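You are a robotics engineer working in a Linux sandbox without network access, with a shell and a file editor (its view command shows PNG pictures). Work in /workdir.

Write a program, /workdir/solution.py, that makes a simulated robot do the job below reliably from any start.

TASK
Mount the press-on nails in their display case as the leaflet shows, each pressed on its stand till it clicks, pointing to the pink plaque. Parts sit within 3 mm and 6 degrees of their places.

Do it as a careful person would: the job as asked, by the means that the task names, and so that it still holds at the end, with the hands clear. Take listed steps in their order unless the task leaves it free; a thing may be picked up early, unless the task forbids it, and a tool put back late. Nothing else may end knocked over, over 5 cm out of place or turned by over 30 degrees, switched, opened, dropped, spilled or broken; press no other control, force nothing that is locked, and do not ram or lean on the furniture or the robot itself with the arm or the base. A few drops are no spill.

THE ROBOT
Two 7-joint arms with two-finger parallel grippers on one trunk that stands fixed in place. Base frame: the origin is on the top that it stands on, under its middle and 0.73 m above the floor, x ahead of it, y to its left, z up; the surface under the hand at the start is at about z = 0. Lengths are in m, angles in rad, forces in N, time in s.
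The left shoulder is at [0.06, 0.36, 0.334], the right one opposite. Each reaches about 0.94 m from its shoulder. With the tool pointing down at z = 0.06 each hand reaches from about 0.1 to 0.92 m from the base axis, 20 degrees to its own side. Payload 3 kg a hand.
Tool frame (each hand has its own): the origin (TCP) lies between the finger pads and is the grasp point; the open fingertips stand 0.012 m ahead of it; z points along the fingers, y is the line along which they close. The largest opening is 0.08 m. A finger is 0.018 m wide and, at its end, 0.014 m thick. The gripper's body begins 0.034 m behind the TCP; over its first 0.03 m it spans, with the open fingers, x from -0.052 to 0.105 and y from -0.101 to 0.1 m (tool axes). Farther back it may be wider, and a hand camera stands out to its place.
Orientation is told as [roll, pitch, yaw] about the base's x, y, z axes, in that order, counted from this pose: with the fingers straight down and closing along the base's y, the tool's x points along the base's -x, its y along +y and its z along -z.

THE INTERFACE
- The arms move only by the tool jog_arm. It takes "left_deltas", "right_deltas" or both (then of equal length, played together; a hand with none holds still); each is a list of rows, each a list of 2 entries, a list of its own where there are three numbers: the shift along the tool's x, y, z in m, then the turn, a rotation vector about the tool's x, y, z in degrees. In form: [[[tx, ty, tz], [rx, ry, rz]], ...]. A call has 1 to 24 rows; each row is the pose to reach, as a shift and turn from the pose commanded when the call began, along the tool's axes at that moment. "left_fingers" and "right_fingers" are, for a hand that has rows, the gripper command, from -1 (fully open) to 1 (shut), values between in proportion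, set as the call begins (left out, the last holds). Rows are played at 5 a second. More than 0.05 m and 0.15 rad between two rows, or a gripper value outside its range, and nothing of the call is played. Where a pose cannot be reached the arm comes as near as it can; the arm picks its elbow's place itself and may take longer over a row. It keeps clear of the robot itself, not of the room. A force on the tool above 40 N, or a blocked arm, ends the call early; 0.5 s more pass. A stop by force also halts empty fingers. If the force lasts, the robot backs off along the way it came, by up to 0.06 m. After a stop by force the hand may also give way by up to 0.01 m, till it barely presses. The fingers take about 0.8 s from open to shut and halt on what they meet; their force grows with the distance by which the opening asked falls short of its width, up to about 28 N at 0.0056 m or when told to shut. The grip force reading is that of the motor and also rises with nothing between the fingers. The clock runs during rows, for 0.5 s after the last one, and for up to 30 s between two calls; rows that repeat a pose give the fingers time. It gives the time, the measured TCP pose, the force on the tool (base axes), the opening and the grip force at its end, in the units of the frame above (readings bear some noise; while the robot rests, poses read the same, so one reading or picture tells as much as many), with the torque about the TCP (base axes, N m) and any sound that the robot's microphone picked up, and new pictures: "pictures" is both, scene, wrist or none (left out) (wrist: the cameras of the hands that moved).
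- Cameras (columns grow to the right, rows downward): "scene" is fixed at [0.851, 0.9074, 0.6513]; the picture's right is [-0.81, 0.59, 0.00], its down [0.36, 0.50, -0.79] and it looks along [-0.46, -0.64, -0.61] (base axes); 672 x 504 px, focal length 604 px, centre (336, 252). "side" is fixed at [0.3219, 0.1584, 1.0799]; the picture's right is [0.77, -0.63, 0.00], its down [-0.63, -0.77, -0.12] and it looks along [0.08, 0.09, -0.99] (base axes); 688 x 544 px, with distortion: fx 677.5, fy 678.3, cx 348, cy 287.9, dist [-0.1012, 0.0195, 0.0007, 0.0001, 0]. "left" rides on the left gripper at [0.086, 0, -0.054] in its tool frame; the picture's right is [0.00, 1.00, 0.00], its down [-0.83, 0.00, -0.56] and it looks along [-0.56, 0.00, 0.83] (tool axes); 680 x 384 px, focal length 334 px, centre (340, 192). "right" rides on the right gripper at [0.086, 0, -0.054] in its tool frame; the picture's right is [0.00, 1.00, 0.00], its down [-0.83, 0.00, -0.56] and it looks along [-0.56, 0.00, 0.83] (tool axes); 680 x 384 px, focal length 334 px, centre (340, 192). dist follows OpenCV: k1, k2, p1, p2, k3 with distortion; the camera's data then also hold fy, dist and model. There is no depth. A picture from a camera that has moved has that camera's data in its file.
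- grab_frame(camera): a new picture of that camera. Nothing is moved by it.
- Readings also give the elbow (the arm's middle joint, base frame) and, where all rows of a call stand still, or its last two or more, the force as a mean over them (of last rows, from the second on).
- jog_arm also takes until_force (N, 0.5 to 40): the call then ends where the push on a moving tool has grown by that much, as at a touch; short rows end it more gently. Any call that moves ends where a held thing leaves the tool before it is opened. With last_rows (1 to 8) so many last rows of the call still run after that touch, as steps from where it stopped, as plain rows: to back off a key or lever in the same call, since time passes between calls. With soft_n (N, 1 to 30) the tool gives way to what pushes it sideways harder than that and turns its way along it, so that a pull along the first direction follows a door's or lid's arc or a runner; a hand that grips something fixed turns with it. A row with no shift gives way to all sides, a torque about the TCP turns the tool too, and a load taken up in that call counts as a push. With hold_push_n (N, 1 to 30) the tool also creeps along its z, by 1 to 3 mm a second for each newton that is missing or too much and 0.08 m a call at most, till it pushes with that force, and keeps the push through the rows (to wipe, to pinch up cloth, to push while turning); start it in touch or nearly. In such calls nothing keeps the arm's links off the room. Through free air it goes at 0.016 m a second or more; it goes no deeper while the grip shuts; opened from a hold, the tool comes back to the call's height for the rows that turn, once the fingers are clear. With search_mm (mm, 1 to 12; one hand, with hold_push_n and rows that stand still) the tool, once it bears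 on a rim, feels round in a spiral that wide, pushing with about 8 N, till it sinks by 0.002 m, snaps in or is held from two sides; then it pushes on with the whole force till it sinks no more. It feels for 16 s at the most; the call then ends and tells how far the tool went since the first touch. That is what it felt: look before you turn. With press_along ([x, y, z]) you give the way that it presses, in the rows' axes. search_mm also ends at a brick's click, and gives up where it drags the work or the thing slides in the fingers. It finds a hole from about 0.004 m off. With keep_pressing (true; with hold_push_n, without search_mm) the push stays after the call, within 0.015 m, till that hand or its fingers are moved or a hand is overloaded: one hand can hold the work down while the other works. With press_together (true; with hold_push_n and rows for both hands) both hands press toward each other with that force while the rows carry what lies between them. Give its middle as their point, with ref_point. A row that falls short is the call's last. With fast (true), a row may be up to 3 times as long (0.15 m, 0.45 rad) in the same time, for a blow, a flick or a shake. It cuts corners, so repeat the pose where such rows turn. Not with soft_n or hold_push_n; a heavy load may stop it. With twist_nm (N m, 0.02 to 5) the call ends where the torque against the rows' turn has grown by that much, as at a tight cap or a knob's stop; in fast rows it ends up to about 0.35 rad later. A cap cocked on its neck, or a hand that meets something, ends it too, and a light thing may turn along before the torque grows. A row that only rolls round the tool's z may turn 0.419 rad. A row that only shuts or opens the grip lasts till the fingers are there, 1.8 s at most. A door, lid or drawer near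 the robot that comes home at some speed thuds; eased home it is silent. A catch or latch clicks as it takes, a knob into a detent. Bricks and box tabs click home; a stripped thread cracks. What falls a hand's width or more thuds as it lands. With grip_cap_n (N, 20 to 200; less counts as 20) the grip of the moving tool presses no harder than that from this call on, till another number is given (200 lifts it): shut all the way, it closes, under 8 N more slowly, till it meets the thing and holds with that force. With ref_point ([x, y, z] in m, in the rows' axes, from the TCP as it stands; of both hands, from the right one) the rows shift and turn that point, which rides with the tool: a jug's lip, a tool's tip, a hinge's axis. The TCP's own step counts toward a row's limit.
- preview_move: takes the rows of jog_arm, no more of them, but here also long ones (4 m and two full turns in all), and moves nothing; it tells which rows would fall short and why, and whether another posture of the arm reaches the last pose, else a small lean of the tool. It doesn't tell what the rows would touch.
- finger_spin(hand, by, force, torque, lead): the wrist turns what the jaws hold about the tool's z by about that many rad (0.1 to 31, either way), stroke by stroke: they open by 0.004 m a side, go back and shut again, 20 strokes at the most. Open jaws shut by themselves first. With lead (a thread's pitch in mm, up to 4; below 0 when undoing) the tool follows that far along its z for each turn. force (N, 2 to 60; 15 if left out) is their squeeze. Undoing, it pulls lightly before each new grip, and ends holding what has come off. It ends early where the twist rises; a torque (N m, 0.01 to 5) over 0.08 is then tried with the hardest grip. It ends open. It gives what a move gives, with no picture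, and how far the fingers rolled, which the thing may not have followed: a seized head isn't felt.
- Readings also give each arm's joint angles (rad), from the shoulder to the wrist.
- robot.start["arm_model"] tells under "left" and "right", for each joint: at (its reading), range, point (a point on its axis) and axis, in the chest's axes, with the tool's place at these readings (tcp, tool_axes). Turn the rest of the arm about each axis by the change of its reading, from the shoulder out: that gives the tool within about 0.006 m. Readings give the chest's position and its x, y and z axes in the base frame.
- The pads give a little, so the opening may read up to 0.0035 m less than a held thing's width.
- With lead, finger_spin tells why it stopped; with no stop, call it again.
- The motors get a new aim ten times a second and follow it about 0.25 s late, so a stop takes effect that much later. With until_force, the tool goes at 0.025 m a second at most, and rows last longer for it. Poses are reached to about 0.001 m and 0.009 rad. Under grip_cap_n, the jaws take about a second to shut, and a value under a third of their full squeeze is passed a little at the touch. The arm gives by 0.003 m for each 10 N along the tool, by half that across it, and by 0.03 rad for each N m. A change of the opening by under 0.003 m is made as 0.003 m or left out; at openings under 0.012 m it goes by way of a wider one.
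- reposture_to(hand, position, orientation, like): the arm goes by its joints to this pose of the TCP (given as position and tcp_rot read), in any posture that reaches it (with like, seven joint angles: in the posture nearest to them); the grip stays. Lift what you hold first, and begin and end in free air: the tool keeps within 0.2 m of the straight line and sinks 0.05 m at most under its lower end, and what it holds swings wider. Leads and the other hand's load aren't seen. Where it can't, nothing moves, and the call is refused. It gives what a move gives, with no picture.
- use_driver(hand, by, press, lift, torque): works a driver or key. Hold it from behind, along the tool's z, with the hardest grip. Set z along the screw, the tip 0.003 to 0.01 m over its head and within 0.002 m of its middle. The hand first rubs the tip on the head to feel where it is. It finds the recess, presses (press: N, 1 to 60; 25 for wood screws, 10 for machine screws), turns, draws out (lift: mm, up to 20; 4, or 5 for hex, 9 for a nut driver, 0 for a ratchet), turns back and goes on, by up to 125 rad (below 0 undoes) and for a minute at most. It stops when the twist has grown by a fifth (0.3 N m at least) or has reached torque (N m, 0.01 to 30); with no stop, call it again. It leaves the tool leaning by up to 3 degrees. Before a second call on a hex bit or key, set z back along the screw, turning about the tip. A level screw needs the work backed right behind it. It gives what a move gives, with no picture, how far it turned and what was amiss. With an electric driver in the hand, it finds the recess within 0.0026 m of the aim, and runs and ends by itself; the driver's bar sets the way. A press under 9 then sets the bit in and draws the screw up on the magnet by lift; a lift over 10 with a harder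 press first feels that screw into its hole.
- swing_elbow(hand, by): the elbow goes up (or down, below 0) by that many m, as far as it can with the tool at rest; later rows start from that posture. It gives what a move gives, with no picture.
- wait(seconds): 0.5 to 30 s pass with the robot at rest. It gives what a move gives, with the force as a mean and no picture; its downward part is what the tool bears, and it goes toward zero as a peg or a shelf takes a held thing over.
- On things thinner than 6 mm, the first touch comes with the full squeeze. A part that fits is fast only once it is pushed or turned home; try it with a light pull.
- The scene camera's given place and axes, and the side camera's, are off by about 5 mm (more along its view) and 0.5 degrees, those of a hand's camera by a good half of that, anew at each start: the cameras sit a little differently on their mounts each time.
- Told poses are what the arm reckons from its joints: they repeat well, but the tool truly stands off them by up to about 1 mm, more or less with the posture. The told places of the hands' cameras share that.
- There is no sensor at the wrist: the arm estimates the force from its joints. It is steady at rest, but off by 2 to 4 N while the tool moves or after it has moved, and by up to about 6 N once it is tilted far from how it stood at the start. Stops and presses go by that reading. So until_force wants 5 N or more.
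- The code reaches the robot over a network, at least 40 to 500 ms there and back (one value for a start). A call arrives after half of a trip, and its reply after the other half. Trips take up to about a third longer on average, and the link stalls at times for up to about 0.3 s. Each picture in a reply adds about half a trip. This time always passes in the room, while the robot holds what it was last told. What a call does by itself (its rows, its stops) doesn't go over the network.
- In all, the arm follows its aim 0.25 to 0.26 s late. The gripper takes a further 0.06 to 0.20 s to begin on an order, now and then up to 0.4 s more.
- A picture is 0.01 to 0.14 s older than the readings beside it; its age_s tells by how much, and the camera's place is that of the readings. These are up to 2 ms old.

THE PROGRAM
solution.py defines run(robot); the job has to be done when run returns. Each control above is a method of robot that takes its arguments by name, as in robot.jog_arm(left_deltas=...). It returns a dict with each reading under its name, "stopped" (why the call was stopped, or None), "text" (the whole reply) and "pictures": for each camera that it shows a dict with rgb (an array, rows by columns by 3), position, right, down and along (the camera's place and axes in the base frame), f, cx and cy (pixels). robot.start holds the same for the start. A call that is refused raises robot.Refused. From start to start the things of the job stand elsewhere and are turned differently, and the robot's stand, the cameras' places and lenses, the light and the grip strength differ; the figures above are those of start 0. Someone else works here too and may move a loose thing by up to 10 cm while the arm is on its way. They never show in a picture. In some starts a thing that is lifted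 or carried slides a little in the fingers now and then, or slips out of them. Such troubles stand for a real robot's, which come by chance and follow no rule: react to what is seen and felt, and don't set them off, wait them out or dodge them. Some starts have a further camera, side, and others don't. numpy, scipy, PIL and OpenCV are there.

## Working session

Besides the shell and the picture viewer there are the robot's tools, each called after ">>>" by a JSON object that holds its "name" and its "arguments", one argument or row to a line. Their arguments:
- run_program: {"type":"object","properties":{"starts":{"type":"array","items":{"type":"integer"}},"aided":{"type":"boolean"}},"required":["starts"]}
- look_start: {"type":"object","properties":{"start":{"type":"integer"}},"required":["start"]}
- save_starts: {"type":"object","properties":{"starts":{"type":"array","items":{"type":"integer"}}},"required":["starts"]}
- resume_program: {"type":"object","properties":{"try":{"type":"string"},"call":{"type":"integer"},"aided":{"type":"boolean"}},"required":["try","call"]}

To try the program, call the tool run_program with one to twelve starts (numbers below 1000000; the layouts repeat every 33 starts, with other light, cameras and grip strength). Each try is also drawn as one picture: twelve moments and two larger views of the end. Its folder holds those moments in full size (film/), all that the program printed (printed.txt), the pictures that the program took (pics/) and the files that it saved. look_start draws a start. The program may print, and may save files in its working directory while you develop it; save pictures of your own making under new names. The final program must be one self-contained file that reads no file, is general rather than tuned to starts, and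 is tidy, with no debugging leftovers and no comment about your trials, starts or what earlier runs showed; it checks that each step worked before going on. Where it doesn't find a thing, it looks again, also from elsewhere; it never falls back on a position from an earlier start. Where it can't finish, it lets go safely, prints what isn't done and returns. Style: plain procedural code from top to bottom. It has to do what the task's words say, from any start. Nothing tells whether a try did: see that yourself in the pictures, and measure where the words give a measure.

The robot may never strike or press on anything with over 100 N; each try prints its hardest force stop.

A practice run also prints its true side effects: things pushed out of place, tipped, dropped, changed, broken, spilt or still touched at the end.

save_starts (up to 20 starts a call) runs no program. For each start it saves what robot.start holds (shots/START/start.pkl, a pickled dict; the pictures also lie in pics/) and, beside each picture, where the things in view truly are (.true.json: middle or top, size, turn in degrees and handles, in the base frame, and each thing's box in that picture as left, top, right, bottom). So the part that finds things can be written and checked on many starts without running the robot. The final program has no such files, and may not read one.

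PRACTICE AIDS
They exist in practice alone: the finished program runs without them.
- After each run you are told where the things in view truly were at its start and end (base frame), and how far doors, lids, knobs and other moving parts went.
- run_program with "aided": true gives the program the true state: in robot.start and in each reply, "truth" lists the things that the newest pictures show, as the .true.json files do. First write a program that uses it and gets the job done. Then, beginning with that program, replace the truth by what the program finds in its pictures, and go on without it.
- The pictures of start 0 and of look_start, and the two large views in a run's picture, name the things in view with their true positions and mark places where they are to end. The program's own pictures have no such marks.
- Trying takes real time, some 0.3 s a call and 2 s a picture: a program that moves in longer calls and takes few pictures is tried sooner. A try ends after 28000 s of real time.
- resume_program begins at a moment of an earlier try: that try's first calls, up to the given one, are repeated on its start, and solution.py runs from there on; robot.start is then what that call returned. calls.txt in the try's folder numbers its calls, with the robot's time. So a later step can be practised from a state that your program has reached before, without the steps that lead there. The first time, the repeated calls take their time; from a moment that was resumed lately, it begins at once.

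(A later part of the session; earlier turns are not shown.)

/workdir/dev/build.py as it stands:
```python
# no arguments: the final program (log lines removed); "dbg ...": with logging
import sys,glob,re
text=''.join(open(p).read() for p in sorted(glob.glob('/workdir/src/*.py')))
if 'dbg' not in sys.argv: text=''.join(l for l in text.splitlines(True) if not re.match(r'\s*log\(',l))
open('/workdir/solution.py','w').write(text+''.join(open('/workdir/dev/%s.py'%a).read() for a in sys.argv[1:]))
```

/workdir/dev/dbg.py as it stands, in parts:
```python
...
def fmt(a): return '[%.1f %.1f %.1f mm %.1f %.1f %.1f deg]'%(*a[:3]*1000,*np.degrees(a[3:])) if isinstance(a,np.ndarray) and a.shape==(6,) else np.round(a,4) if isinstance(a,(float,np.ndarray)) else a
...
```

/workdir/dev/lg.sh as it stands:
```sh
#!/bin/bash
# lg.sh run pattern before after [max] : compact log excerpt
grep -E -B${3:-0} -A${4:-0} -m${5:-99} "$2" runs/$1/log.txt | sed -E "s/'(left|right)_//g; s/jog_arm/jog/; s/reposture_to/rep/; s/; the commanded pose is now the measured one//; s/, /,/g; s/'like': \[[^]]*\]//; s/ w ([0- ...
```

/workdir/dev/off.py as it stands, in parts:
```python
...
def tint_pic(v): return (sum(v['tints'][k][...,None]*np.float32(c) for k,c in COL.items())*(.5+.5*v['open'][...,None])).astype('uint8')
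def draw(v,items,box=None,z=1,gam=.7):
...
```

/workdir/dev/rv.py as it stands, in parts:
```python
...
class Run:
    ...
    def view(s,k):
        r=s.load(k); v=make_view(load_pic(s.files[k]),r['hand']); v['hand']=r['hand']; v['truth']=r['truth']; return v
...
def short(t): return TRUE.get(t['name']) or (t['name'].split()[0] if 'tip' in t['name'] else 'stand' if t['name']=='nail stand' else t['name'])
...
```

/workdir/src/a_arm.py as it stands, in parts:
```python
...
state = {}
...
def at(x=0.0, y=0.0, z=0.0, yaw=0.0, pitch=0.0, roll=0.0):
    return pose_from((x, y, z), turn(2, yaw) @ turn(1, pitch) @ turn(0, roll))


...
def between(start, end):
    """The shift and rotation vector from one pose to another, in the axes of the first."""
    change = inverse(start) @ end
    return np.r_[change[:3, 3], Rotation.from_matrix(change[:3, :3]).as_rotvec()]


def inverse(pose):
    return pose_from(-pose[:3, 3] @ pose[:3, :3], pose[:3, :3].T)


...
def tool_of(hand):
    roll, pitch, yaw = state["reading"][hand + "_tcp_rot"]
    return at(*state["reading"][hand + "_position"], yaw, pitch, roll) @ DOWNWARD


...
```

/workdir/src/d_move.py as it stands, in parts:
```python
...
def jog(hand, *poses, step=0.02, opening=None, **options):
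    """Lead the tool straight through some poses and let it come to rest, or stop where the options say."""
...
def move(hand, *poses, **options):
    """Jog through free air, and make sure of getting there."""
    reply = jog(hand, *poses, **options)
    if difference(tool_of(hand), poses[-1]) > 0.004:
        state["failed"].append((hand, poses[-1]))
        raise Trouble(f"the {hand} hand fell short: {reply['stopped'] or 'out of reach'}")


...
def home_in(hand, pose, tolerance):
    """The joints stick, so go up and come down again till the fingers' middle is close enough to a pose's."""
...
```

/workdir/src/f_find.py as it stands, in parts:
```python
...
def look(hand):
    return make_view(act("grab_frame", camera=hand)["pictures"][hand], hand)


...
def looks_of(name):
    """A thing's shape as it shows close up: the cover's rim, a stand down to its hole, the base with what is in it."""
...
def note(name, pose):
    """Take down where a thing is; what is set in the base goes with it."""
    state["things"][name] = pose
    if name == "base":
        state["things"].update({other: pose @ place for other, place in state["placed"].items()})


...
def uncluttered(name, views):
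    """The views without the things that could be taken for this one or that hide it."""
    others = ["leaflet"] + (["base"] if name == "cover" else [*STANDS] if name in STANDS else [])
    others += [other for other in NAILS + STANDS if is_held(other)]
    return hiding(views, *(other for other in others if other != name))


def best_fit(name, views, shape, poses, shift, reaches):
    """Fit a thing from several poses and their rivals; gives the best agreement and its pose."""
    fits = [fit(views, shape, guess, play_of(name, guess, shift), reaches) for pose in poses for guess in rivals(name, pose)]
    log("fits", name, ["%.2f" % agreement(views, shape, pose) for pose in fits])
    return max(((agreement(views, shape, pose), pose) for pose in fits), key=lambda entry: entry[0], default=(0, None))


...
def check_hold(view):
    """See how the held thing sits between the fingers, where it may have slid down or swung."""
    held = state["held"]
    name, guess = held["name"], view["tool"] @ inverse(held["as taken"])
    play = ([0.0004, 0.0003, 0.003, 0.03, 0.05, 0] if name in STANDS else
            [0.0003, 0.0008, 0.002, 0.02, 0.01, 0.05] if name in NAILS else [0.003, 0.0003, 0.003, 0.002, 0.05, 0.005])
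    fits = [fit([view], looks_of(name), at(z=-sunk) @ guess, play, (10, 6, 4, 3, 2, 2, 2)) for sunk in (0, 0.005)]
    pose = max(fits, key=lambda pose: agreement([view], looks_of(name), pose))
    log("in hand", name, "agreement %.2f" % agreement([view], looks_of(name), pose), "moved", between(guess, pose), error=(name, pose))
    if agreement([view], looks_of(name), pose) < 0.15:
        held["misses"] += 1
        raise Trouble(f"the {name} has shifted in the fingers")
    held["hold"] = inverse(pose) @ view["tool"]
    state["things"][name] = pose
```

>>> {"name": "run_program", "arguments": {
  "starts": [13,29,32,11],
  "aided": true
}}

```text
start 13: the program ran to its end; ended at 602 s after 395 calls; force stops 1, the hardest at 40 N; side effects: none; picture: runs/030_start13/film.png
truly, at the start (base frame, m): nail display base middle [0.346, 0.247, 0.011], turned -136.0 degrees; nail stand middle [0.494, 0.365, 0.023], turned -130.0 degrees; nail stand middle [0.238, 0.283, 0.023], turned 176.0 degrees; nail stand middle [0.545, 0.406, 0.023], turned 39.0 degrees; nail stand middle [0.301, 0.329, 0.023], turned 111.0 degrees; nail stand middle [0.352, 0.362, 0.023], turned -56.0 degrees; clear cover middle [0.502, 0.195, 0.034], turned 64.0 degrees; red nail tip middle [0.144, 0.127, 0.03], turned -156.0 degrees; blue nail tip middle [0.052, 0.185, 0.03], turned -156.0 degrees; white nail tip middle [0.126, 0.214, 0.03], turned 24.0 degrees; purple nail tip middle [0.106, 0.107, 0.03], turned 24.0 degrees; green nail tip middle [0.088, 0.201, 0.031], turned -156.0 degrees; leaflet middle [0.607, 0.016, 0.133], turned -137.0 degrees
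truly, at the end (base frame, m): nail display base middle [0.346, 0.248, 0.011], turned -136.0 degrees; nail stand middle [0.291, 0.195, 0.037], turned 60.0 degrees; nail stand middle [0.346, 0.248, 0.037], turned 114.0 degrees; nail stand middle [0.318, 0.221, 0.037], turned -99.0 degrees; nail stand middle [0.373, 0.274, 0.037], turned 101.0 degrees; nail stand middle [0.401, 0.299, 0.037], turned -57.0 degrees; clear cover middle [0.346, 0.247, 0.048], turned -136.0 degrees; red nail tip middle [0.4, 0.301, 0.058], turned -136.0 degrees; blue nail tip middle [0.371, 0.275, 0.058], turned -136.0 degrees; white nail tip middle [0.345, 0.249, 0.058], turned -136.0 degrees; purple nail tip middle [0.317, 0.222, 0.058], turned -135.0 degrees; green nail tip middle [0.29, 0.196, 0.058], turned -136.0 degrees; nail drying block middle [0.109, 0.154, 0.016], turned -156.0 degrees; leaflet middle [0.607, 0.016, 0.133], turned -137.0 degrees
stand in hole 1: the base or the hold isn't as planned
stand in hole 1: the base or the hold isn't as planned
blue nail: the blue has shifted in the fingers
blue nail: the blue nail didn't click
white nail: the white has shifted in the fingers
white nail: the white has shifted in the fingers
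green nail: the green has shifted in the fingers
cover: the base isn't where it was
calls 395 pics 94 real 736 cpu 65

start 29: the program ran to its end; ended at 543 s after 335 calls; force stops 0; side effects: none; picture: runs/030_start29/film.png
truly, at the start (base frame, m): nail display base middle [0.446, 0.242, 0.011], turned -29.0 degrees; nail stand middle [0.536, 0.472, 0.023], turned 82.0 degrees; nail stand middle [0.486, 0.417, 0.023], turned -175.0 degrees; nail stand middle [0.254, 0.283, 0.023], turned -132.0 degrees; nail stand middle [0.567, 0.34, 0.023], turned 104.0 degrees; nail stand middle [0.435, 0.435, 0.023], turned 13.0 degrees; clear cover middle [0.311, 0.009, 0.034], turned -135.0 degrees; red nail tip middle [0.196, 0.047, 0.03], turned -172.0 degrees; blue nail tip middle [0.122, 0.127, 0.03], turned -172.0 degrees; white nail tip middle [0.202, 0.135, 0.03], turned 8.0 degrees; purple nail tip middle [0.153, 0.037, 0.03], turned 8.0 degrees; green nail tip middle [0.162, 0.133, 0.031], turned -172.0 degrees; leaflet middle [0.696, 0.108, 0.133], turned -123.0 degrees
truly, at the end (base frame, m): nail display base middle [0.446, 0.243, 0.011], turned -29.0 degrees; nail stand middle [0.513, 0.205, 0.037], turned 164.0 degrees; nail stand middle [0.446, 0.243, 0.037], turned -173.0 degrees; nail stand middle [0.38, 0.279, 0.037], turned 81.0 degrees; nail stand middle [0.413, 0.261, 0.037], turned -88.0 degrees; nail stand middle [0.479, 0.224, 0.037], turned -30.0 degrees; clear cover middle [0.447, 0.242, 0.048], turned 151.0 degrees; red nail tip middle [0.379, 0.278, 0.058], turned -29.0 degrees; blue nail tip middle [0.413, 0.259, 0.058], turned -29.0 degrees; white nail tip middle [0.446, 0.241, 0.058], turned -29.0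 degrees; purple nail tip middle [0.478, 0.223, 0.058], turned -29.0 degrees; green nail tip middle [0.512, 0.204, 0.058], turned -28.0 degrees; leaflet middle [0.696, 0.108, 0.133], turned -123.0 degrees; nail polish bottle middle [0.265, -0.4, 0.037], turned -149.0 degrees; nail drying block middle [0.169, 0.082, 0.016], turned -172.0 degrees; nail polish bottle middle [0.209, -0.506, 0.037], turned -128.0 degrees
stand in hole 3: the base or the hold isn't as planned
stand in hole 3: the base or the hold isn't as planned
stand in hole 3: the base or the hold isn't as planned
stand in hole 3: the base or the hold isn't as planned
cover: the cover doesn't go in
cover: the base isn't where it was
calls 335 pics 85 real 655 cpu 56

start 32: the program ran to its end; ended at 235 s after 119 calls; force stops 0; side effects: none; picture: runs/030_start32/film.png
truly, at the start (base frame, m): nail display base middle [0.349, 0.226, 0.011], turned 41.0 degrees; nail stand middle [0.489, 0.343, 0.023], turned -16.0 degrees; nail stand middle [0.247, 0.304, 0.023], turned -47.0 degrees; nail stand middle [0.379, 0.403, 0.023], turned 137.0 degrees; nail stand middle [0.353, 0.335, 0.023], turned -42.0 degrees; nail stand middle [0.456, 0.218, 0.023], turned -38.0 degrees; clear cover middle [0.482, 0.078, 0.034], turned 27.0 degrees; red nail tip middle [0.269, -0.055, 0.03], turned -148.0 degrees; blue nail tip middle [0.17, -0.011, 0.03], turned -148.0 degrees; white nail tip middle [0.239, 0.028, 0.03], turned 32.0 degrees; purple nail tip middle [0.234, -0.081, 0.03], turned 32.0 degrees; green nail tip middle [0.204, 0.01, 0.031], turned -148.0 degrees; leaflet middle [0.635, -0.033, 0.133], turned -136.0 degrees
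truly, at the end (base frame, m): nail display base middle [0.349, 0.226, 0.011], turned 41.0 degrees; nail stand middle [0.489, 0.343, 0.023], turned -16.0 degrees; nail stand middle [0.247, 0.304, 0.023], turned -47.0 degrees; nail stand middle [0.379, 0.403, 0.023], turned 137.0 degrees; nail stand middle [0.555, 0.254, 0.023], turned -107.0 degrees; nail stand middle [0.381, 0.142, 0.023], turned -139.0 degrees; clear cover middle [0.482, 0.078, 0.034], turned 27.0 degrees; red nail tip middle [0.269, -0.055, 0.03], turned -148.0 degrees; blue nail tip middle [0.17, -0.011, 0.03], turned -148.0 degrees; white nail tip middle [0.239, 0.028, 0.03], turned 32.0 degrees; purple nail tip middle [0.234, -0.081, 0.03], turned 32.0 degrees; green nail tip middle [0.204, 0.01, 0.031], turned -148.0 degrees; nail drying block middle [0.231, -0.034, 0.016], turned -148.0 degrees; leaflet middle [0.635, -0.033, 0.133], turned -136.0 degrees
stand in hole 1: the stand 4 doesn't go in
stand in hole 1: the stand 4 doesn't go in
stand in hole 1: the stand 2 has shifted in the fingers
stand in hole 1: the stand 2 has shifted in the fingers
Not done: stand in hole 1, stand in hole 2, stand in hole 3, stand in hole 4, stand in hole 5, red nail, blue nail, white nail, purple nail, green nail, cover
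calls 119 pics 26 real 277 cpu 29

start 11: the program ran to its end; ended at 542 s after 311 calls; force stops 0; side effects: none; picture: runs/030_start11/film.png
truly, at the start (base frame, m): nail display base middle [0.232, -0.148, 0.011], turned -77.0 degrees; nail stand middle [0.293, -0.415, 0.023], turned -27.0 degrees; nail stand middle [0.331, 0.018, 0.023], turned 30.0 degrees; nail stand middle [0.439, -0.096, 0.023], turned 106.0 degrees; nail stand middle [0.379, -0.309, 0.023], turned 164.0 degrees; nail stand middle [0.388, -0.24, 0.023], turned 121.0 degrees; clear cover middle [0.552, -0.237, 0.034], turned -43.0 degrees; red nail tip middle [0.46, -0.396, 0.03], turned -61.0 degrees; blue nail tip middle [0.412, -0.494, 0.03], turned -61.0 degrees; white nail tip middle [0.376, -0.423, 0.03], turned 119.0 degrees; purple nail tip middle [0.485, -0.432, 0.03], turned 119.0 degrees; green nail tip middle [0.393, -0.459, 0.031], turned -61.0 degrees; leaflet middle [0.652, -0.049, 0.133], turned -40.0 degrees; nail drying block middle [0.438, -0.434, 0.016], turned -61.0 degrees
truly, at the end (base frame, m): nail display base middle [0.232, -0.148, 0.011], turned -77.0 degrees; nail stand middle [0.249, -0.222, 0.037], turned -148.0 degrees; nail stand middle [0.215, -0.074, 0.037], turned 44.0 degrees; nail stand middle [0.232, -0.147, 0.037], turned 134.0 degrees; nail stand middle [0.24, -0.184, 0.037], turned 132.0 degrees; nail stand middle [0.224, -0.111, 0.037], turned 15.0 degrees; clear cover middle [0.232, -0.148, 0.048], turned 103.0 degrees; red nail tip middle [0.213, -0.074, 0.058], turned -77.0 degrees; blue nail tip middle [0.222, -0.111, 0.058], turned -77.0 degrees; white nail tip middle [0.23, -0.148, 0.058], turned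 -77.0 degrees; purple nail tip middle [0.239, -0.185, 0.058], turned -77.0 degrees; green nail tip middle [0.247, -0.223, 0.058], turned -77.0 degrees; nail drying block middle [0.438, -0.434, 0.016], turned -61.0 degrees; leaflet middle [0.652, -0.049, 0.133], turned -40.0 degrees
cover: the base isn't where it was
calls 311 pics 79 real 624 cpu 55
```

```bash
cd /workdir && W=200 dev/lg.sh 030_start29 "TROUBLE.*as planned" 6 0 2 | grep -v "^[0-9]"; echo; W=230 dev/lg.sh 030_start32 "^# plan" 0 44 1 | grep -v "^# fits stand\|picture"
```

```text
# carry cost 0.4
# in hand stand 3 agreement 0.47 moved [0.0 0.1 0.2 mm -0.0 0.4 -0.0 deg] | err 0.7 0.3 2.5 yaw 0 tilt 0 true tilt 0
# fits base ['0.54','0.55','0.37']
# confirm base agreement 0.55 moved [37.3 -0.3 0.1 mm -0.0 0.0 0.1 deg] | err 33.4 -17.1 6.4 yaw 1 tilt 0 true tilt 0
# TROUBLE stand in hole 3 the base or the hold isn't as planned
# carry cost 0.3
# in hand stand 3 agreement 0.59 moved [0.1 0.0 0.3 mm -0.1 0.4 0.0 deg] | err 0.5 1.1 1.1 yaw 0 tilt 0 true tilt 0
# fits base ['0.43','0.31','0.64']
# confirm base agreement 0.64 moved [-37.7 0.2 -0.1 mm -0.0 0.0 -0.2 deg] | err 0.3 1.0 6.4 yaw 0 tilt 0 true tilt 0
# TROUBLE stand in hole 3 the base or the hold isn't as planned

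# plan stand 4 right cost 0.9 lean -0.00
26 rep l {'position': [0.299,0.772,0.229],} -> 61.2 [0.2986,0.7724,0.2288] [-0.175,0.111,0.349] F [2.1,1.8,-0.9] w 0.0799 []
27 rep l {'position': [0.193,0.838,0.289],} -> 63.0 [0.1925,0.8378,0.2898] [-0.01,0.002,0.501] F [1.4,0.9,-1.5] w 0.0799 []
28 rep r {'position': [0.346,0.094,0.294],} -> 66.6 [0.3458,0.0931,0.2944] [0.073,0.265,0.133] F [0.7,0.1,0.6] w 0.0799 []
29 rep r {'position': [0.345,0.221,0.347],} -> 68.3 [0.3446,0.2211,0.3469] [-0.005,0.588,-0.525] F [0.0,0.5,0.1] w 0.0799 []
31 jog r {(2,[[0.0,0.0,0.0],[0.0,0.0,0.0]]),fingers': 0.7} -> 70.6 [0.3449,0.2209,0.3471] [0.0,0.59,-0.522] F [-0.2,0.0,-0.1] w 0.0122 []
33 jog r {(2,[[0.0,0.0,0.0],[0.0,0.0,0.0]]),fingers': 0.25} -> 72.5 [0.3449,0.2209,0.347] [0.0,0.59,-0.522] F [-0.3,0.0,0.0] w 0.0302 []
35 jog r {(2,[[0.0,0.0,0.0],[0.0,0.0,0.0]]),fingers': -1.0} -> 74.7 [0.3449,0.2209,0.347] [0.0,0.59,-0.522] F [-0.3,0.0,-0.1] w 0.0799 []
36 rep r {'position': [0.354,0.336,0.115],} -> 80.4 [0.3548,0.3347,0.1148] [-0.002,-0.002,-2.616] F [-0.3,-0.1,-1.1] w 0.0799 []
37 jog r {(2,[[0.0,0.0,0.0],[0.0,0.0,0.0]]),fingers': 0.15} -> 81.9 [0.3548,0.3347,0.1149] [-0.002,-0.002,-2.618] F [-0.3,0.0,-1.1] w 0.0346 []
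# confirm stand 4 agreement 0.48 moved [1.0 -0.3 -0.1 mm 0.0 -0.0 -0.0 deg] | err 0.3 0.3 0.9 yaw 0 tilt 0 true tilt 0
39 jog r {(5,[[-0.001,-0.0003,0.0551],[-0.0,-0.0,0.0]])} -> 84.3 [0.353,0.3347,0.0599] [-0.002,-0.002,-2.618] F [0.2,1.4,0.5] w 0.0346 []
# confirm stand 4 agreement 0.45 moved [0.4 -0.1 -0.0 mm -0.0 0.0 -0.0 deg] | err -0.1 0.2 0.9 yaw 0 tilt 0 true tilt 0
41 jog r {(10,[[-0.0004,-0.0001,0.035],[0.0,0.0,0.0]]),'until_force': 12} -> 87.8 [0.3538,0.3344,0.0251] [-0.002,-0.002,-2.618] F [0.2,0.3,0.7] w 0.0346 []
# before grip [-0.4 -1.1 0.2 mm -0.1 0.1 -0.0 deg]
42 jog r {(2,[[0.0,0.0,0.0],[0.0,0.0,0.0]]),fingers': 1.0} -> 89.3 [0.3538,0.3344,0.0253] [-0.002,-0.002,-2.618] F [0.4,0.1,1.1] w 0.0108 []
# after grip [-0.4 -1.1 0.4 mm -0.1 0.1 -0.0 deg] 0.0108
43 jog r {(5,[[-0.0,-0.0,-0.012],[0.0,0.0,0.0]])} -> 91.1 [0.3528,0.3345,0.0366] [-0.002,-0.002,-2.618] F [-0.4,0.6,-1.6] w 0.0108 []
44 jog r {(5,[[-0.0,-0.0,-0.078],[0.0,0.0,0.0]])} -> 92.9 [0.3534,0.3344,0.1148] [-0.002,-0.003,-2.618] F [-0.7,-0.3,-0.9] w 0.0108 []
# in hand stand 4 agreement 0.38 moved [0.0 -0.0 -0.0 mm 0.0 0.1 0.0 deg] | err -1.0 -0.8 1.4 yaw 0 tilt 0 true tilt 0
46 jog r {(2,[[-0.0,-0.0,-0.0051],[0.0,0.0,0.0]])} -> 94.8 [0.3536,0.3345,0.1205] [-0.002,-0.002,-2.618] F [-0.3,0.6,-1.1] w 0.0108 []
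# carry cost 0.1
47 rep r {'position': [0.378,0.155,0.114],} -> 97.5 [0.3789,0.1541,0.1149] [0.002,-0.005,2.23] F [0.8,1.7,-1.6] w 0.0108 []
48 rep r {'position': [0.292,0.176,0.129],} -> 98.9 [0.2919,0.1751,0.1292] [-0.003,0.0,2.026] F [1.1,0.3,-0.5] w 0.0108 []
# in hand stand 4 agreement 0.40 moved [0.1 -0.0 -0.4 mm -0.0 1.3 0.0 deg] | err -0.5 1.1 0.4 yaw 0 tilt 1 true tilt 0
# fits base ['0.49','0.32','0.32']
# confirm base agreement 0.49 moved [0.1 -0.8 0.2 mm -0.0 0.0 -0.2 deg] | err 0.3 -0.1 6.5 yaw -0 tilt 0 true tilt 0
50 jog r {(5,[[0.0013,-0.0001,0.0644],[-0.042,-1.2573,0.2024]]),'until_force': 12} -> 103.2 [0.292,0.1742,0.0651] [-0.004,-0.021,2.028] F [-0.7,-0.1,1.0] w 0.0108 []
# in hand stand 4 agreement 0.32 moved [0.1 -0.0 -0.2 mm 0.1 -0.6 -0.0 deg] | err -0.0 0.5 0.5 yaw 0 tilt 2 true tilt 1
# fits base ['0.52']
# confirm base agreement 0.50 moved [0.1 0.0 0.4 mm -0.0 -0.0 0.2 deg] | err 0.3 -0.0 6.9 yaw 0 tilt 0 true tilt 0
52 jog r {(2,[[-0.0005,-0.0001,0.0108],[0.1165,1.9087,-0.1724]]),'until_force': 8} -> 105.3 [0.2921,0.1749,0.0543] [-0.005,0.007,2.028] F [-0.3,1.0,0.4] w 0.0108 []
53 jog r {(8,[[-0.0001,0.0001,0.019],[0.0,0.0,0.0]]),'until_force': 6} -> 107.3 [0.2922,0.1757,0.0458] [-0.005,0.007,2.026] F [0.5,1.5,-1.0] w 0.0112 ["stopped in row 6 (right hand): the force on the tool changed by as much as was
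# lowered 0 0 [-0.1 0.1 5.7 mm -0.1 0.0 -0.1 deg]
54 jog r {(2,[[0.0,-0.0,-0.004],[0.0,0.0,0.0]])} -> 108.5 [0.2925,0.1755,0.0496] [-0.005,0.007,2.026] F [0.0,0.5,-1.8] w 0.0112 []
```

```bash
cd /workdir && W=200 dev/lg.sh 030_start32 "^# lowered" 0 60 1 | grep  "^#\|'until_force': 6" | grep -v fits | head -40; cat > dev/pv.py <<'E'
# pv.py run k... : crops around the hand of logged pictures (k = picture number as in the log)
from rv import *
r=Run(sys.argv[1]); ims=[]; Z=float(os.environ.get('Z',1.5)); B=[int(x) for x in os.environ.get('B','190,110,300,240').split(',')]
for k in map(int,sys.argv[2:]):
    v=r.view(k-1); th=state['things']; items=[(looks_of(n),th[n]) for n in th if n in os.environ.get('N','').split(',')]
    ims.append(draw(v,items,B,Z))
    if os.environ.get('T'): ims.append(cv2.resize(tint_pic(v)[B[1]:B[1]+B[3],B[0]:B[0]+B[2]],None,fx=Z,fy=Z))
n=int(os.environ.get('C',3)); ims+=[0*ims[0]]*(-len(ims)%n)
cv2.imwrite('/tmp/v.png',np.vstack([np.hstack(ims[i:i+n]) for i in range(0,len(ims),n)]))
E
grep -n picture runs/030_start32/log.txt | tr '\n' ' '
```

```text
# lowered 0 0 [-0.1 0.1 5.7 mm -0.1 0.0 -0.1 deg]
56 jog r {(8,[[-0.0001,0.0001,0.019],[0.0,0.0,0.0]]),'until_force': 6} -> 111.7 [0.2934,0.1747,0.0453] [-0.005,0.007,2.026] F [-0.3,0.8,1.2] w 0.0112 ["stopped in row 6 (right hand): the force on the 
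# lowered 1 0 [-1.6 0.7 5.2 mm -0.1 0.0 -0.1 deg]
59 jog r {(8,[[-0.0001,0.0001,0.019],[0.0,0.0,0.0]]),'until_force': 6} -> 116.2 [0.2914,0.1767,0.0447] [-0.005,0.007,2.026] F [-0.2,0.4,0.8] w 0.0112 ["stopped in row 6 (right hand): the force on the 
# lowered -1 0 [1.1 -0.2 4.6 mm -0.1 0.0 -0.1 deg]
62 jog r {(8,[[-0.0001,0.0001,0.019],[0.0,0.0,0.0]]),'until_force': 6} -> 120.7 [0.2917,0.1764,0.0447] [0.002,0.011,2.028] F [-1.0,0.8,1.1] w 0.0112 ["stopped in row 6 (right hand): the force on the t
# lowered 0 1 [0.7 -0.1 4.6 mm 0.3 -0.2 0.1 deg]
65 jog r {(8,[[-0.0001,0.0001,0.019],[0.0,0.0,0.0]]),'until_force': 6} -> 125.1 [0.2928,0.1758,0.0449] [0.002,0.011,2.028] F [0.5,0.6,1.0] w 0.0112 ["stopped in row 5 (right hand): the force on the to
# lowered 0 -1 [-0.3 0.6 4.8 mm 0.3 -0.2 0.1 deg]
# TROUBLE stand in hole 1 the stand 4 doesn't go in
# carry cost 0.1
# in hand stand 4 agreement 0.64 moved [0.1 0.1 -1.1 mm 0.2 1.7 -0.0 deg] | err -1.3 0.3 -1.1 yaw 0 tilt 2 true tilt 7
# confirm base agreement 0.76 moved [0.5 -0.4 0.0 mm -0.0 0.0 -0.5 deg] | err 0.9 0.0 6.9 yaw -0 tilt 0 true tilt 0
# in hand stand 4 agreement 0.61 moved [-0.1 0.0 -0.8 mm 0.1 0.4 -0.0 deg] | err -0.1 0.2 -0.3 yaw 0 tilt 1 true tilt 6
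# confirm base agreement 0.68 moved [-0.1 0.6 -0.2 mm -0.0 -0.0 0.5 deg] | err 0.5 0.4 6.7 yaw 0 tilt 0 true tilt 0
72 jog r {(8,[[0.0002,0.0001,0.019],[0.0,0.0,0.0]]),'until_force': 6} -> 138.3 [0.2928,0.1766,0.0449] [-0.007,-0.009,-2.946] F [-0.6,0.5,-0.4] w 0.0112 ["stopped in row 6 (right hand): the force on th
# lowered 0 0 [-0.1 0.1 4.5 mm -0.2 0.1 0.1 deg]
75 jog r {(8,[[0.0002,0.0001,0.019],[0.0,0.0,0.0]]),'until_force': 6} -> 142.7 [0.2945,0.1768,0.0454] [0.0,-0.01,-2.946] F [-0.2,0.7,0.4] w 0.0112 ["stopped in row 6 (right hand): the force on the too
# lowered 1 0 [-1.8 -0.1 5.0 mm 0.2 0.1 0.1 deg]
78 jog r {(8,[[0.0002,0.0001,0.019],[0.0,0.0,0.0]]),'until_force': 6} -> 147.1 [0.2912,0.1768,0.0446] [-0.007,-0.009,-2.953] F [-0.2,0.1,1.1] w 0.0112 ["stopped in row 6 (right hand): the force on the
# lowered -1 0 [1.5 0.6 4.2 mm -0.2 0.1 -0.3 deg]
81 jog r {(8,[[0.0002,0.0001,0.019],[0.0,0.0,0.0]]),'until_force': 6} -> 152.0 [0.2926,0.1752,0.0451] [0.002,-0.003,-2.946] F [-0.1,0.8,-0.4] w 0.0112 ["stopped in row 5 (right hand): the force on the
# lowered 0 1 [0.4 -1.3 4.7 mm 0.3 -0.3 0.1 deg]
84 jog r {(8,[[0.0002,0.0001,0.019],[0.0,0.0,0.0]]),'until_force': 6} -> 156.6 [0.2929,0.1781,0.045] [-0.008,-0.011,-2.946] F [-0.8,0.5,0.3] w 0.0112 ["stopped in row 6 (right hand): the force on the 
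# lowered 0 -1 [-0.5 1.5 4.6 mm -0.3 0.2 0.1 deg]
# TROUBLE stand in hole 1 the stand 4 doesn't go in
# carry cost 0.0
6:6 picture 1 left 8:8 picture 2 left 10:10 picture 3 left 13:13 picture 4 left 15:15 picture 5 left 17:17 picture 6 left 19:19 picture 7 left 21:21 picture 8 left 23:23 picture 9 left 25:25 picture 10 left 75:30 picture 11 right 77:32 picture 12 right 79:34 picture 13 right 83:38 picture 14 right 87:40 picture 15 right 96:45 picture 16 right 102:49 picture 17 right 107:51 picture 18 right 134:68 picture 19 right 139:70 picture 20 right 175:96 picture 21 left 177:98 picture 22 left 186:103 picture 23 right 190:105 picture 24 right 199:110 picture 25 right 205:113 picture 26 right 
```

```bash
cd /workdir && for r in runs/029* runs/030*; do echo $r; grep "^# lowered" $r/log.txt | awk '{printf "%s,%s:%s  ", $3,$4,$7} END {print ""}' | cut -c1-260; done; W=220 dev/lg.sh 030_start13 "40 N|force on the tool (was|rose|exceed)" 8 4 1
```

```text
runs/029_start11
0,0:0.3  
runs/029_start13
0,0:-0.1  0,0:0.2  0,0:0.9  
runs/029_start29
0,0:-0.9  0,0:5.1  1,0:1.0  0,0:-0.4  0,0:5.8  1,0:6.6  -1,0:5.9  0,1:6.7  0,-1:-0.1  0,0:0.0  
runs/029_start32
0,0:4.6  1,0:5.8  -1,0:-1.4  0,0:-0.4  0,0:-1.0  0,0:-1.1  0,0:-1.5  
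runs/030_start11
0,0:6.6  1,0:0.7  0,0:0.7  0,0:-0.9  0,0:0.2  0,0:-1.0  0,0:2.2  
runs/030_start13
0,0:0.0  0,0:0.9  0,0:6.5  1,0:1.0  0,0:-1.8  0,0:-0.2  0,0:1.0  
runs/030_start29
0,0:-0.9  0,0:0.3  0,0:-0.5  0,0:0.5  0,0:0.4  0,0:7.6  1,0:8.1  -1,0:6.8  0,1:7.5  0,-1:7.7  0,0:0.3  
runs/030_start32
0,0:5.7  1,0:5.2  -1,0:4.6  0,1:4.6  0,-1:4.8  0,0:4.5  1,0:5.0  -1,0:4.2  0,1:4.7  0,-1:4.6  
233 picture 59 right
# fits blue ['0.74','0.55','0.57','0.42']
# confirm blue agreement 0.74 moved [-0.1 1.9 -0.1 mm 0.8 -0.0 0.5 deg] | err 0.4 -0.1 -0.1 yaw -0 tilt 1 true tilt 1
234 jog r {(5,[[0.0017,-0.0001,0.0701],[-0.0053,0.7541,-0.4548]])} -> 369.9 [0.3024,0.0022,0.0329] [0.002,0.012,-2.55] F [-1.2,-1.7,1.1] w 0.0234 []
235 picture 60 right
# fits blue ['0.71','0.54','0.45','0.33']
# confirm blue agreement 0.63 moved [-0.1 -0.4 0.0 mm 1.7 0.2 0.0 deg] | err 0.1 -0.2 -0.1 yaw -0 tilt 2 true tilt 1
236 jog r {(4,[[-0.0008,-0.0001,0.0119],[0.1841,1.6543,-0.0288]])} -> 371.6 [0.3013,0.0023,0.0207] [-0.002,0.037,-2.55] F [-0.5,-0.8,-0.8] w 0.0234 []
237 jog r {(6,[[-0.0005,0.0,0.013],[0.0,0.0,0.0]]),'until_force': 7} -> 373.2 [0.3015,0.0023,0.0128] [0.0,0.037,-2.55] F [-1.1,-1.5,0.4] w 0.0234 ['stopped in row 5 (right hand): the force on the tool passed its limit at
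# before grip [-0.4 0.5 -0.2 mm 0.2 0.3 0.1 deg]
238 jog r {(2,[[0.0,0.0,0.0],[0.0,0.0,0.0]]),fingers': 1.0} -> 374.4 [0.3016,0.0024,0.0127] [-0.002,0.037,-2.55] F [-1.1,-1.5,0.4] w 0.0123 []
# after grip [-0.6 0.5 -0.3 mm 0.1 0.3 0.1 deg] 0.0123
239 jog r {(5,[[0.0004,0.0,-0.012],[0.0,0.0,0.0]])} -> 375.9 [0.3019,0.0022,0.0242] [-0.002,0.037,-2.55] F [-2.2,-1.5,-2.0] w 0.0123 []
```

```bash
cd /workdir && cat > dev/exp_ins.py <<'E'

def wedge(hand,tool,way,tilt,off):
    hold=state['held']['hold']; goal=tool@inverse(hold)
    x=np.cross(tool[:3,1],(0,0,1)); yaw=math.atan2(x[1],x[0])
    F=at(*goal[:3,3],yaw); rel=inverse(F)@tool; F=F@at(*off)
    def P(a,dx,h): return F@at(yaw=way)@at(dx+.011,0,h)@at(pitch=a)@at(-.011)@at(yaw=-way)@rel
    if tilt:
        move(hand,P(tilt,-.003,.012),step=.005); 
        r=jog(hand,P(tilt,-.003,.0052),P(tilt,.0012,.0048),P(tilt/2,.0018,.004),P(0,.0015,.003),step=.0015)
        f=r[hand+'_wrist_force']
    else:
        move(hand,P(0,0,.012),step=.005); home_in(hand,P(0,0,.012),.0003); f=None
    jog(hand,at(z=-.004)@P(0,.0015*bool(tilt),0),step=.0015,until_force=6)
    print('way %.1f tilt %.2f off'%(way,tilt),off,fmt(between(tool,tool_of(hand))),f)
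def sink_in(hand,tool):
    name=state['held']['name']; place=inverse(state['things']['base'])@tool@inverse(state['held']['hold'])
    for way,tilt,off in [(w,t,o) for w,t in ((math.pi/2,.2),(0,.25)) for o in ((0,0),(.0013,0),(-.0013,0),(0,.0013),(0,-.0013),(.001,.001),(-.001,-.001))]+[(0,0,o) for o in ((0,.0004),(0,-.0004),(0,.0008),(0,-.0008),(0,.0012),(0,-.0012))]:
        b=state['things']['base']
        wedge(hand,tool,way,tilt,off)
        move(hand,at(z=.012)@state['aim'][hand],step=.004)
        move(hand,at(z=.07)@tool); views=[look(hand)]; confirm('base',views)
        move(hand,at(z=.025)@tool); views.append(look(hand)); check_hold(views[1]); confirm('base',views)
        t,=[t for t in state['robot'].truth if short(t)=='stand' and np.linalg.norm(np.array(t['centre'])-tool_of(hand)[:3,3])<.02]
        print('    base moved',fmt(between(b,state['things']['base'])),'tilt',t.get('tilt'))
        tool=state['things']['base']@place@state['held']['hold']
    raise SystemExit
def confirm(name, views):
    views, guess, shape = uncluttered(name, views), state["things"][name], looks_of(name)
    pose = best_fit(name, views, shape, [guess], 0.004 / len(views), (20, 12, 8, 5, 3, 3, 2, 2, 2)[2 * len(views) - 2:])[1]
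    note(name, pose); return pose
E
sed -i 's/\[0.0004, 0.0003, 0.003, 0.03, 0.05, 0\] if name in STANDS/[0.0003, 0.0002, 0.003, 0.005, 0.005, 0] if name in STANDS/' src/f_find.py
sed -i 's/raise SystemExit/raise KeyError/' dev/exp_ins.py
python3 dev/build.py dbg exp_ins
```

```text
(no output)
```

>>> {"name": "run_program", "arguments": {
  "starts": [32],
  "aided": true
}}

```text
start 32: the program ran to its end; ended at 189 s after 101 calls; force stops 0; side effects: none; picture: runs/031_start32/film.png
truly, at the start (base frame, m): nail display base middle [0.349, 0.226, 0.011], turned 41.0 degrees; nail stand middle [0.489, 0.343, 0.023], turned -16.0 degrees; nail stand middle [0.247, 0.304, 0.023], turned -47.0 degrees; nail stand middle [0.379, 0.403, 0.023], turned 137.0 degrees; nail stand middle [0.353, 0.335, 0.023], turned -42.0 degrees; nail stand middle [0.456, 0.218, 0.023], turned -38.0 degrees; clear cover middle [0.482, 0.078, 0.034], turned 27.0 degrees; red nail tip middle [0.269, -0.055, 0.03], turned -148.0 degrees; blue nail tip middle [0.17, -0.011, 0.03], turned -148.0 degrees; white nail tip middle [0.239, 0.028, 0.03], turned 32.0 degrees; purple nail tip middle [0.234, -0.081, 0.03], turned 32.0 degrees; green nail tip middle [0.204, 0.01, 0.031], turned -148.0 degrees; leaflet middle [0.635, -0.033, 0.133], turned -136.0 degrees
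truly, at the end (base frame, m): nail display base middle [0.349, 0.226, 0.011], turned 41.0 degrees; nail stand middle [0.489, 0.343, 0.023], turned -16.0 degrees; nail stand middle [0.247, 0.304, 0.023], turned -47.0 degrees; nail stand middle [0.379, 0.403, 0.023], turned 137.0 degrees; nail stand middle [0.304, 0.462, 0.007], turned 31.0 degrees; nail stand middle [0.456, 0.218, 0.023], turned -38.0 degrees; clear cover middle [0.482, 0.078, 0.034], turned 27.0 degrees; red nail tip middle [0.269, -0.055, 0.03], turned -148.0 degrees; blue nail tip middle [0.17, -0.011, 0.03], turned -148.0 degrees; white nail tip middle [0.239, 0.028, 0.03], turned 32.0 degrees; purple nail tip middle [0.234, -0.081, 0.03], turned 32.0 degrees; green nail tip middle [0.204, 0.01, 0.031], turned -148.0 degrees; nail polish bottle middle [0.265, -0.47, 0.037], turned -149.0 degrees; nail polish bottle middle [0.209, -0.576, 0.037], turned -128.0 degrees; nail drying block middle [0.231, -0.034, 0.016], turned -148.0 degrees
stand in hole 1: the stand 4 slipped out of the fingers
stand in hole 1: the fingers didn't get the stand 4
stand in hole 1: the fingers didn't get the stand 4
stand in hole 1: the fingers didn't get the stand 4
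stand in hole 1: the fingers didn't get the stand 4
Not done: stand in hole 1, stand in hole 2, stand in hole 3, stand in hole 4, stand in hole 5, red nail, blue nail, white nail, purple nail, green nail, cover
calls 101 pics 31 real 170 cpu 27
```

```bash
cd /workdir && W=210 dev/lg.sh 031_start32 "TROUBLE.*slipped" 3 32 1 | grep -v "picture"
```

```text
# after grip [0.4 0.3 0.2 mm 0.1 -0.2 -0.2 deg] 0.0112
43 jog r {(5,[[-0.0,0.0,-0.012],[0.0,0.0,0.0]])} -> 88.7 [0.3535,0.3344,0.037] [0.002,0.003,-2.621] F [0.2,0.6,-2.1] w 0.0112 []
44 jog r {(5,[[-0.0,0.0,-0.078],[0.0,0.0,0.0]])} -> 90.5 [0.3532,0.3349,0.1149] [0.002,0.001,-2.621] F [1.0,0.8,-1.5] w 0.0 ['stopped in row 5 (right hand): the held thing left the tool']
# TROUBLE stand in hole 1 the stand 4 slipped out of the fingers
45 jog r {(2,[[0.0,0.0,-0.0051],[0.0,0.0,0.0]])} -> 91.6 [0.3532,0.335,0.1203] [0.002,0.003,-2.621] F [0.7,1.2,0.1] w 0.0 []
46 rep r {'position': [0.342,0.172,0.302],} -> 94.4 [0.342,0.1721,0.3021] [-0.067,0.122,2.798] F [-0.4,1.6,-1.7] w 0.0 []
47 rep r {'position': [0.324,-0.32,0.331],} -> 97.1 [0.3241,-0.3204,0.3304] [0.005,0.005,0.749] F [0.9,1.6,-0.8] w 0.0 []
48 rep l {'position': [0.416,0.412,0.207],} -> 99.8 [0.4159,0.4112,0.2079] [0.004,0.586,1.051] F [1.1,2.7,0.1] w 0.0799 []
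50 rep l {'position': [0.345,0.312,0.207],} -> 101.9 [0.345,0.312,0.207] [-0.002,0.587,0.525] F [-0.7,1.8,-0.3] w 0.0799 []
# guesses stand 4 ['0.32','0.10','0.34','0.31','0.28','0.26']
# fits stand 4 ['0.34','0.50','0.17','0.49','0.26']
# found stand 4 | err 0.6 1.1 -1.6 yaw 0 tilt 103 true tilt 103
# plan stand 4 left cost 3.9 lean -0.42
52 rep l {'position': [0.409,0.612,0.113],} -> 105.6 [0.4092,0.612,0.113] [0.164,-0.044,0.662] F [1.8,-0.2,0.5] w 0.0799 []
53 rep l {'position': [0.306,0.459,0.104],} -> 109.3 [0.3058,0.4582,0.1041] [0.002,-0.424,-0.972] F [2.7,1.8,0.3] w 0.0799 []
54 jog l {(2,[[0.0,0.0,0.0],[0.0,0.0,0.0]]),fingers': 0.15} -> 111.1 [0.3059,0.4583,0.1041] [0.002,-0.424,-0.97] F [2.7,1.7,0.2] w 0.0342 []
# fits stand 4 ['0.66']
56 jog l {(5,[[0.0212,-0.0008,0.0508],[0.3325,-0.9306,1.6805]])} -> 113.4 [0.3063,0.4564,0.049] [0.006,-0.436,-1.005] F [-0.1,0.9,0.9] w 0.0342 []
# fits stand 4 ['0.55']
58 jog l {(8,[[0.0148,-0.0001,0.0302],[-0.0317,1.1008,-0.1655]]),'until_force': 12} -> 116.4 [0.3057,0.458,0.0161] [0.007,-0.417,-1.007] F [1.1,0.2,0.6] w 0.0342 []
# before grip [-0.2 -0.1 0.5 mm -0.1 0.0 -0.2 deg]
59 jog l {(2,[[0.0,0.0,0.0],[0.0,0.0,0.0]]),fingers': 1.0} -> 117.8 [0.3057,0.458,0.0162] [0.009,-0.417,-1.002] F [1.8,0.5,-0.1] w 0.0202 []
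# after grip [-0.2 -0.1 0.6 mm 0.1 0.0 0.0 deg] 0.0202
60 jog l {(2,[[0.0,0.0,0.0],[0.0,0.0,0.0]]),fingers': 0.15} -> 119.4 [0.3057,0.458,0.0162] [0.009,-0.417,-1.002] F [1.9,0.6,-0.3] w 0.0342 []
# TROUBLE stand in hole 1 the fingers didn't get the stand 4
61 jog l {(7,[[-0.0422,0.0006,-0.0954],[0.0,0.0,0.0]])} -> 121.5 [0.3055,0.4578,0.1196] [0.007,-0.417,-1.002] F [0.6,1.3,-1.7] w 0.0342 []
62 rep l {'position': [0.378,0.449,0.207],} -> 125.2 [0.379,0.4493,0.2069] [0.0,0.593,-1.047] F [1.2,2.4,-0.6] w 0.0342 []
64 rep l {'position': [0.314,0.399,0.207],} -> 127.5 [0.313,0.3995,0.2077] [0.0,0.588,0.002] F [1.0,1.7,-1.9] w 0.0342 []
# guesses stand 4 ['0.17','0.12','0.19','0.14','0.13','0.13']
# fits stand 4 ['0.43']
```

>>> {"name": "run_program", "arguments": {
  "starts": [29],
  "aided": true
}}

```text
start 29: the program ran to its end; ended at 321 s after 209 calls; force stops 0; side effects: nail post is still touched; picture: runs/032_start29/film.png
truly, at the start (base frame, m): nail display base middle [0.446, 0.242, 0.011], turned -29.0 degrees; nail stand middle [0.536, 0.472, 0.023], turned 82.0 degrees; nail stand middle [0.486, 0.417, 0.023], turned -175.0 degrees; nail stand middle [0.254, 0.283, 0.023], turned -132.0 degrees; nail stand middle [0.567, 0.34, 0.023], turned 104.0 degrees; nail stand middle [0.435, 0.435, 0.023], turned 13.0 degrees; clear cover middle [0.311, 0.009, 0.034], turned -135.0 degrees; red nail tip middle [0.196, 0.047, 0.03], turned -172.0 degrees; blue nail tip middle [0.122, 0.127, 0.03], turned -172.0 degrees; white nail tip middle [0.202, 0.135, 0.03], turned 8.0 degrees; purple nail tip middle [0.153, 0.037, 0.03], turned 8.0 degrees; green nail tip middle [0.162, 0.133, 0.031], turned -172.0 degrees; leaflet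 middle [0.696, 0.108, 0.133], turned -123.0 degrees
truly, at the end (base frame, m): nail display base middle [0.446, 0.242, 0.011], turned -28.0 degrees; nail stand middle [0.536, 0.472, 0.023], turned 82.0 degrees; nail stand middle [0.486, 0.417, 0.023], turned -175.0 degrees; nail stand middle [0.379, 0.279, 0.063], turned -164.0 degrees; nail stand middle [0.567, 0.34, 0.023], turned 104.0 degrees; nail stand middle [0.435, 0.435, 0.023], turned 13.0 degrees; clear cover middle [0.311, 0.009, 0.034], turned -135.0 degrees; red nail tip middle [0.196, 0.047, 0.03], turned -172.0 degrees; blue nail tip middle [0.122, 0.127, 0.03], turned -172.0 degrees; white nail tip middle [0.202, 0.135, 0.03], turned 8.0 degrees; purple nail tip middle [0.153, 0.037, 0.03], turned 8.0 degrees; green nail tip middle [0.162, 0.133, 0.031], turned -172.0 degrees; nail drying block middle [0.169, 0.082, 0.016], turned -172.0 degrees; leaflet middle [0.696, 0.108, 0.133], turned -123.0 degrees
ay 1.6 tilt 0.20 off (-0.001, -0.001) [0.6 0.1 0.0 mm -0.1 -0.3 0.1 deg] [2.0, -2.7, 4.1]
    base moved [-0.7 -0.4 0.0 mm -0.0 -0.0 0.1 deg] tilt 1
way 0.0 tilt 0.25 off (0, 0) [-1.5 0.7 -0.2 mm -0.4 -0.1 0.2 deg] [1.1, -1.4, 0.0]
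    base moved [0.3 0.0 -0.1 mm -0.0 0.1 -0.4 deg] tilt 1
way 0.0 tilt 0.25 off (0.0013, 0) [-3.0 -0.2 -0.5 mm -0.1 0.2 0.1 deg] [-1.0, -0.9, -0.5]
    base moved [1.6 0.5 -0.1 mm -0.0 -0.0 0.1 deg] tilt 3
way 0.0 tilt 0.25 off (-0.0013, 0) [-0.5 0.5 -0.5 mm 0.0 -0.1 -0.1 deg] [0.6, -1.8, 1.0]
    base moved [-0.3 -0.2 -0.1 mm -0.0 -0.0 -0.0 deg] tilt 3
way 0.0 tilt 0.25 off (0, 0.0013) [-1.6 0.6 -5.5 mm 0.1 0.1 -0.1 deg] [-1.0, -3.7, 6.0]
    base moved [0.1 -0.1 0.2 mm 0.0 0.0 -0.1 deg] tilt 4
way 0.0 tilt 0.25 off (0, -0.0013) [-1.5 -0.0 -0.2 mm -0.4 -0.2 0.0 deg] [1.3, 0.2, 0.5]
    base moved [0.1 -0.5 0.2 mm -0.0 0.0 0.4 deg] tilt 4
way 0.0 tilt 0.25 off (0.001, 0.001) [-1.7 1.4 -6.0 mm -0.3 0.0 0.1 deg] [-0.4, -3.8, 6.3]
    base moved [0.1 0.2 0.2 mm -0.0 -0.0 -0.1 deg] tilt 4
way 0.0 tilt 0.25 off (-0.001, -0.001) [-1.2 -0.4 0.2 mm 0.2 -0.1 -0.4 deg] [2.9, 1.8, 0.5]
    base moved [-0.1 -0.2 -0.3 mm -0.0 0.0 0.1 deg] tilt 4
way 0.0 tilt 0.00 off (0, 0.0004) [-0.7 0.9 -5.6 mm -0.3 -0.3 0.3 deg] None
    base moved [0.6 -0.2 0.1 mm -0.0 -0.0 0.1 deg] tilt 4
way 0.0 tilt 0.00 off (0, -0.0004) [-0.3 -0.6 0.0 mm 0.2 -0.1 -0.2 deg] None
    base moved [-0.9 -1.0 -0.0 mm -0.0 -0.0 0.5 deg] tilt 4
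way 0.0 tilt 0.00 off (0, 0.0008) [0.4 1.3 -6.3 mm 0.0 0.3 -0.1 deg] None
    base moved [-0.1 -0.1 0.1 mm -0.0 0.0 -0.1 deg] tilt 4
way 0.0 tilt 0.00 off (0, -0.0008) [-0.0 -1.0 0.2 mm -0.3 -0.3 -0.2 deg] None
    base moved [-0.1 -1.0 -0.4 mm -0.0 -0.0 0.7 deg] tilt 4
way 0.0 tilt 0.00 off (0, 0.0012) [-0.9 1.2 -5.7 mm -0.1 0.0 -0.1 deg] None
    base moved [0.1 0.2 0.3 mm -0.0 -0.0 -0.0 deg] tilt 4
way 0.0 tilt 0.00 off (0, -0.0012) [0.2 -1.1 -6.4 mm 0.1 0.1 -0.2 deg] None
    base moved [-0.2 -0.1 0.0 mm -0.0 0.0 -0.0 deg] tilt 4
Traceback (most recent call last):
  File "solution.py", line 1504, in run
    try: _run(r)
         ~~~~^^^
  File "solution.py", line 1459, in run
    work_on(names, place)
    ~~~~~~~^^^^^^^^^^^^^^
  File "solution.py", line 1408, in work_on
    install(held["name"], place)
    ~~~~~~~^^^^^^^^^^^^^^^^^^^^^
  File "solution.py", line 1385, in install
    sink_in(hand, tool)
    ~~~~~~~^^^^^^^^^^^^
  File "solution.py", line 1532, in sink_in
    raise KeyError
KeyError

calls 209 pics 58 real 405 cpu 27
```

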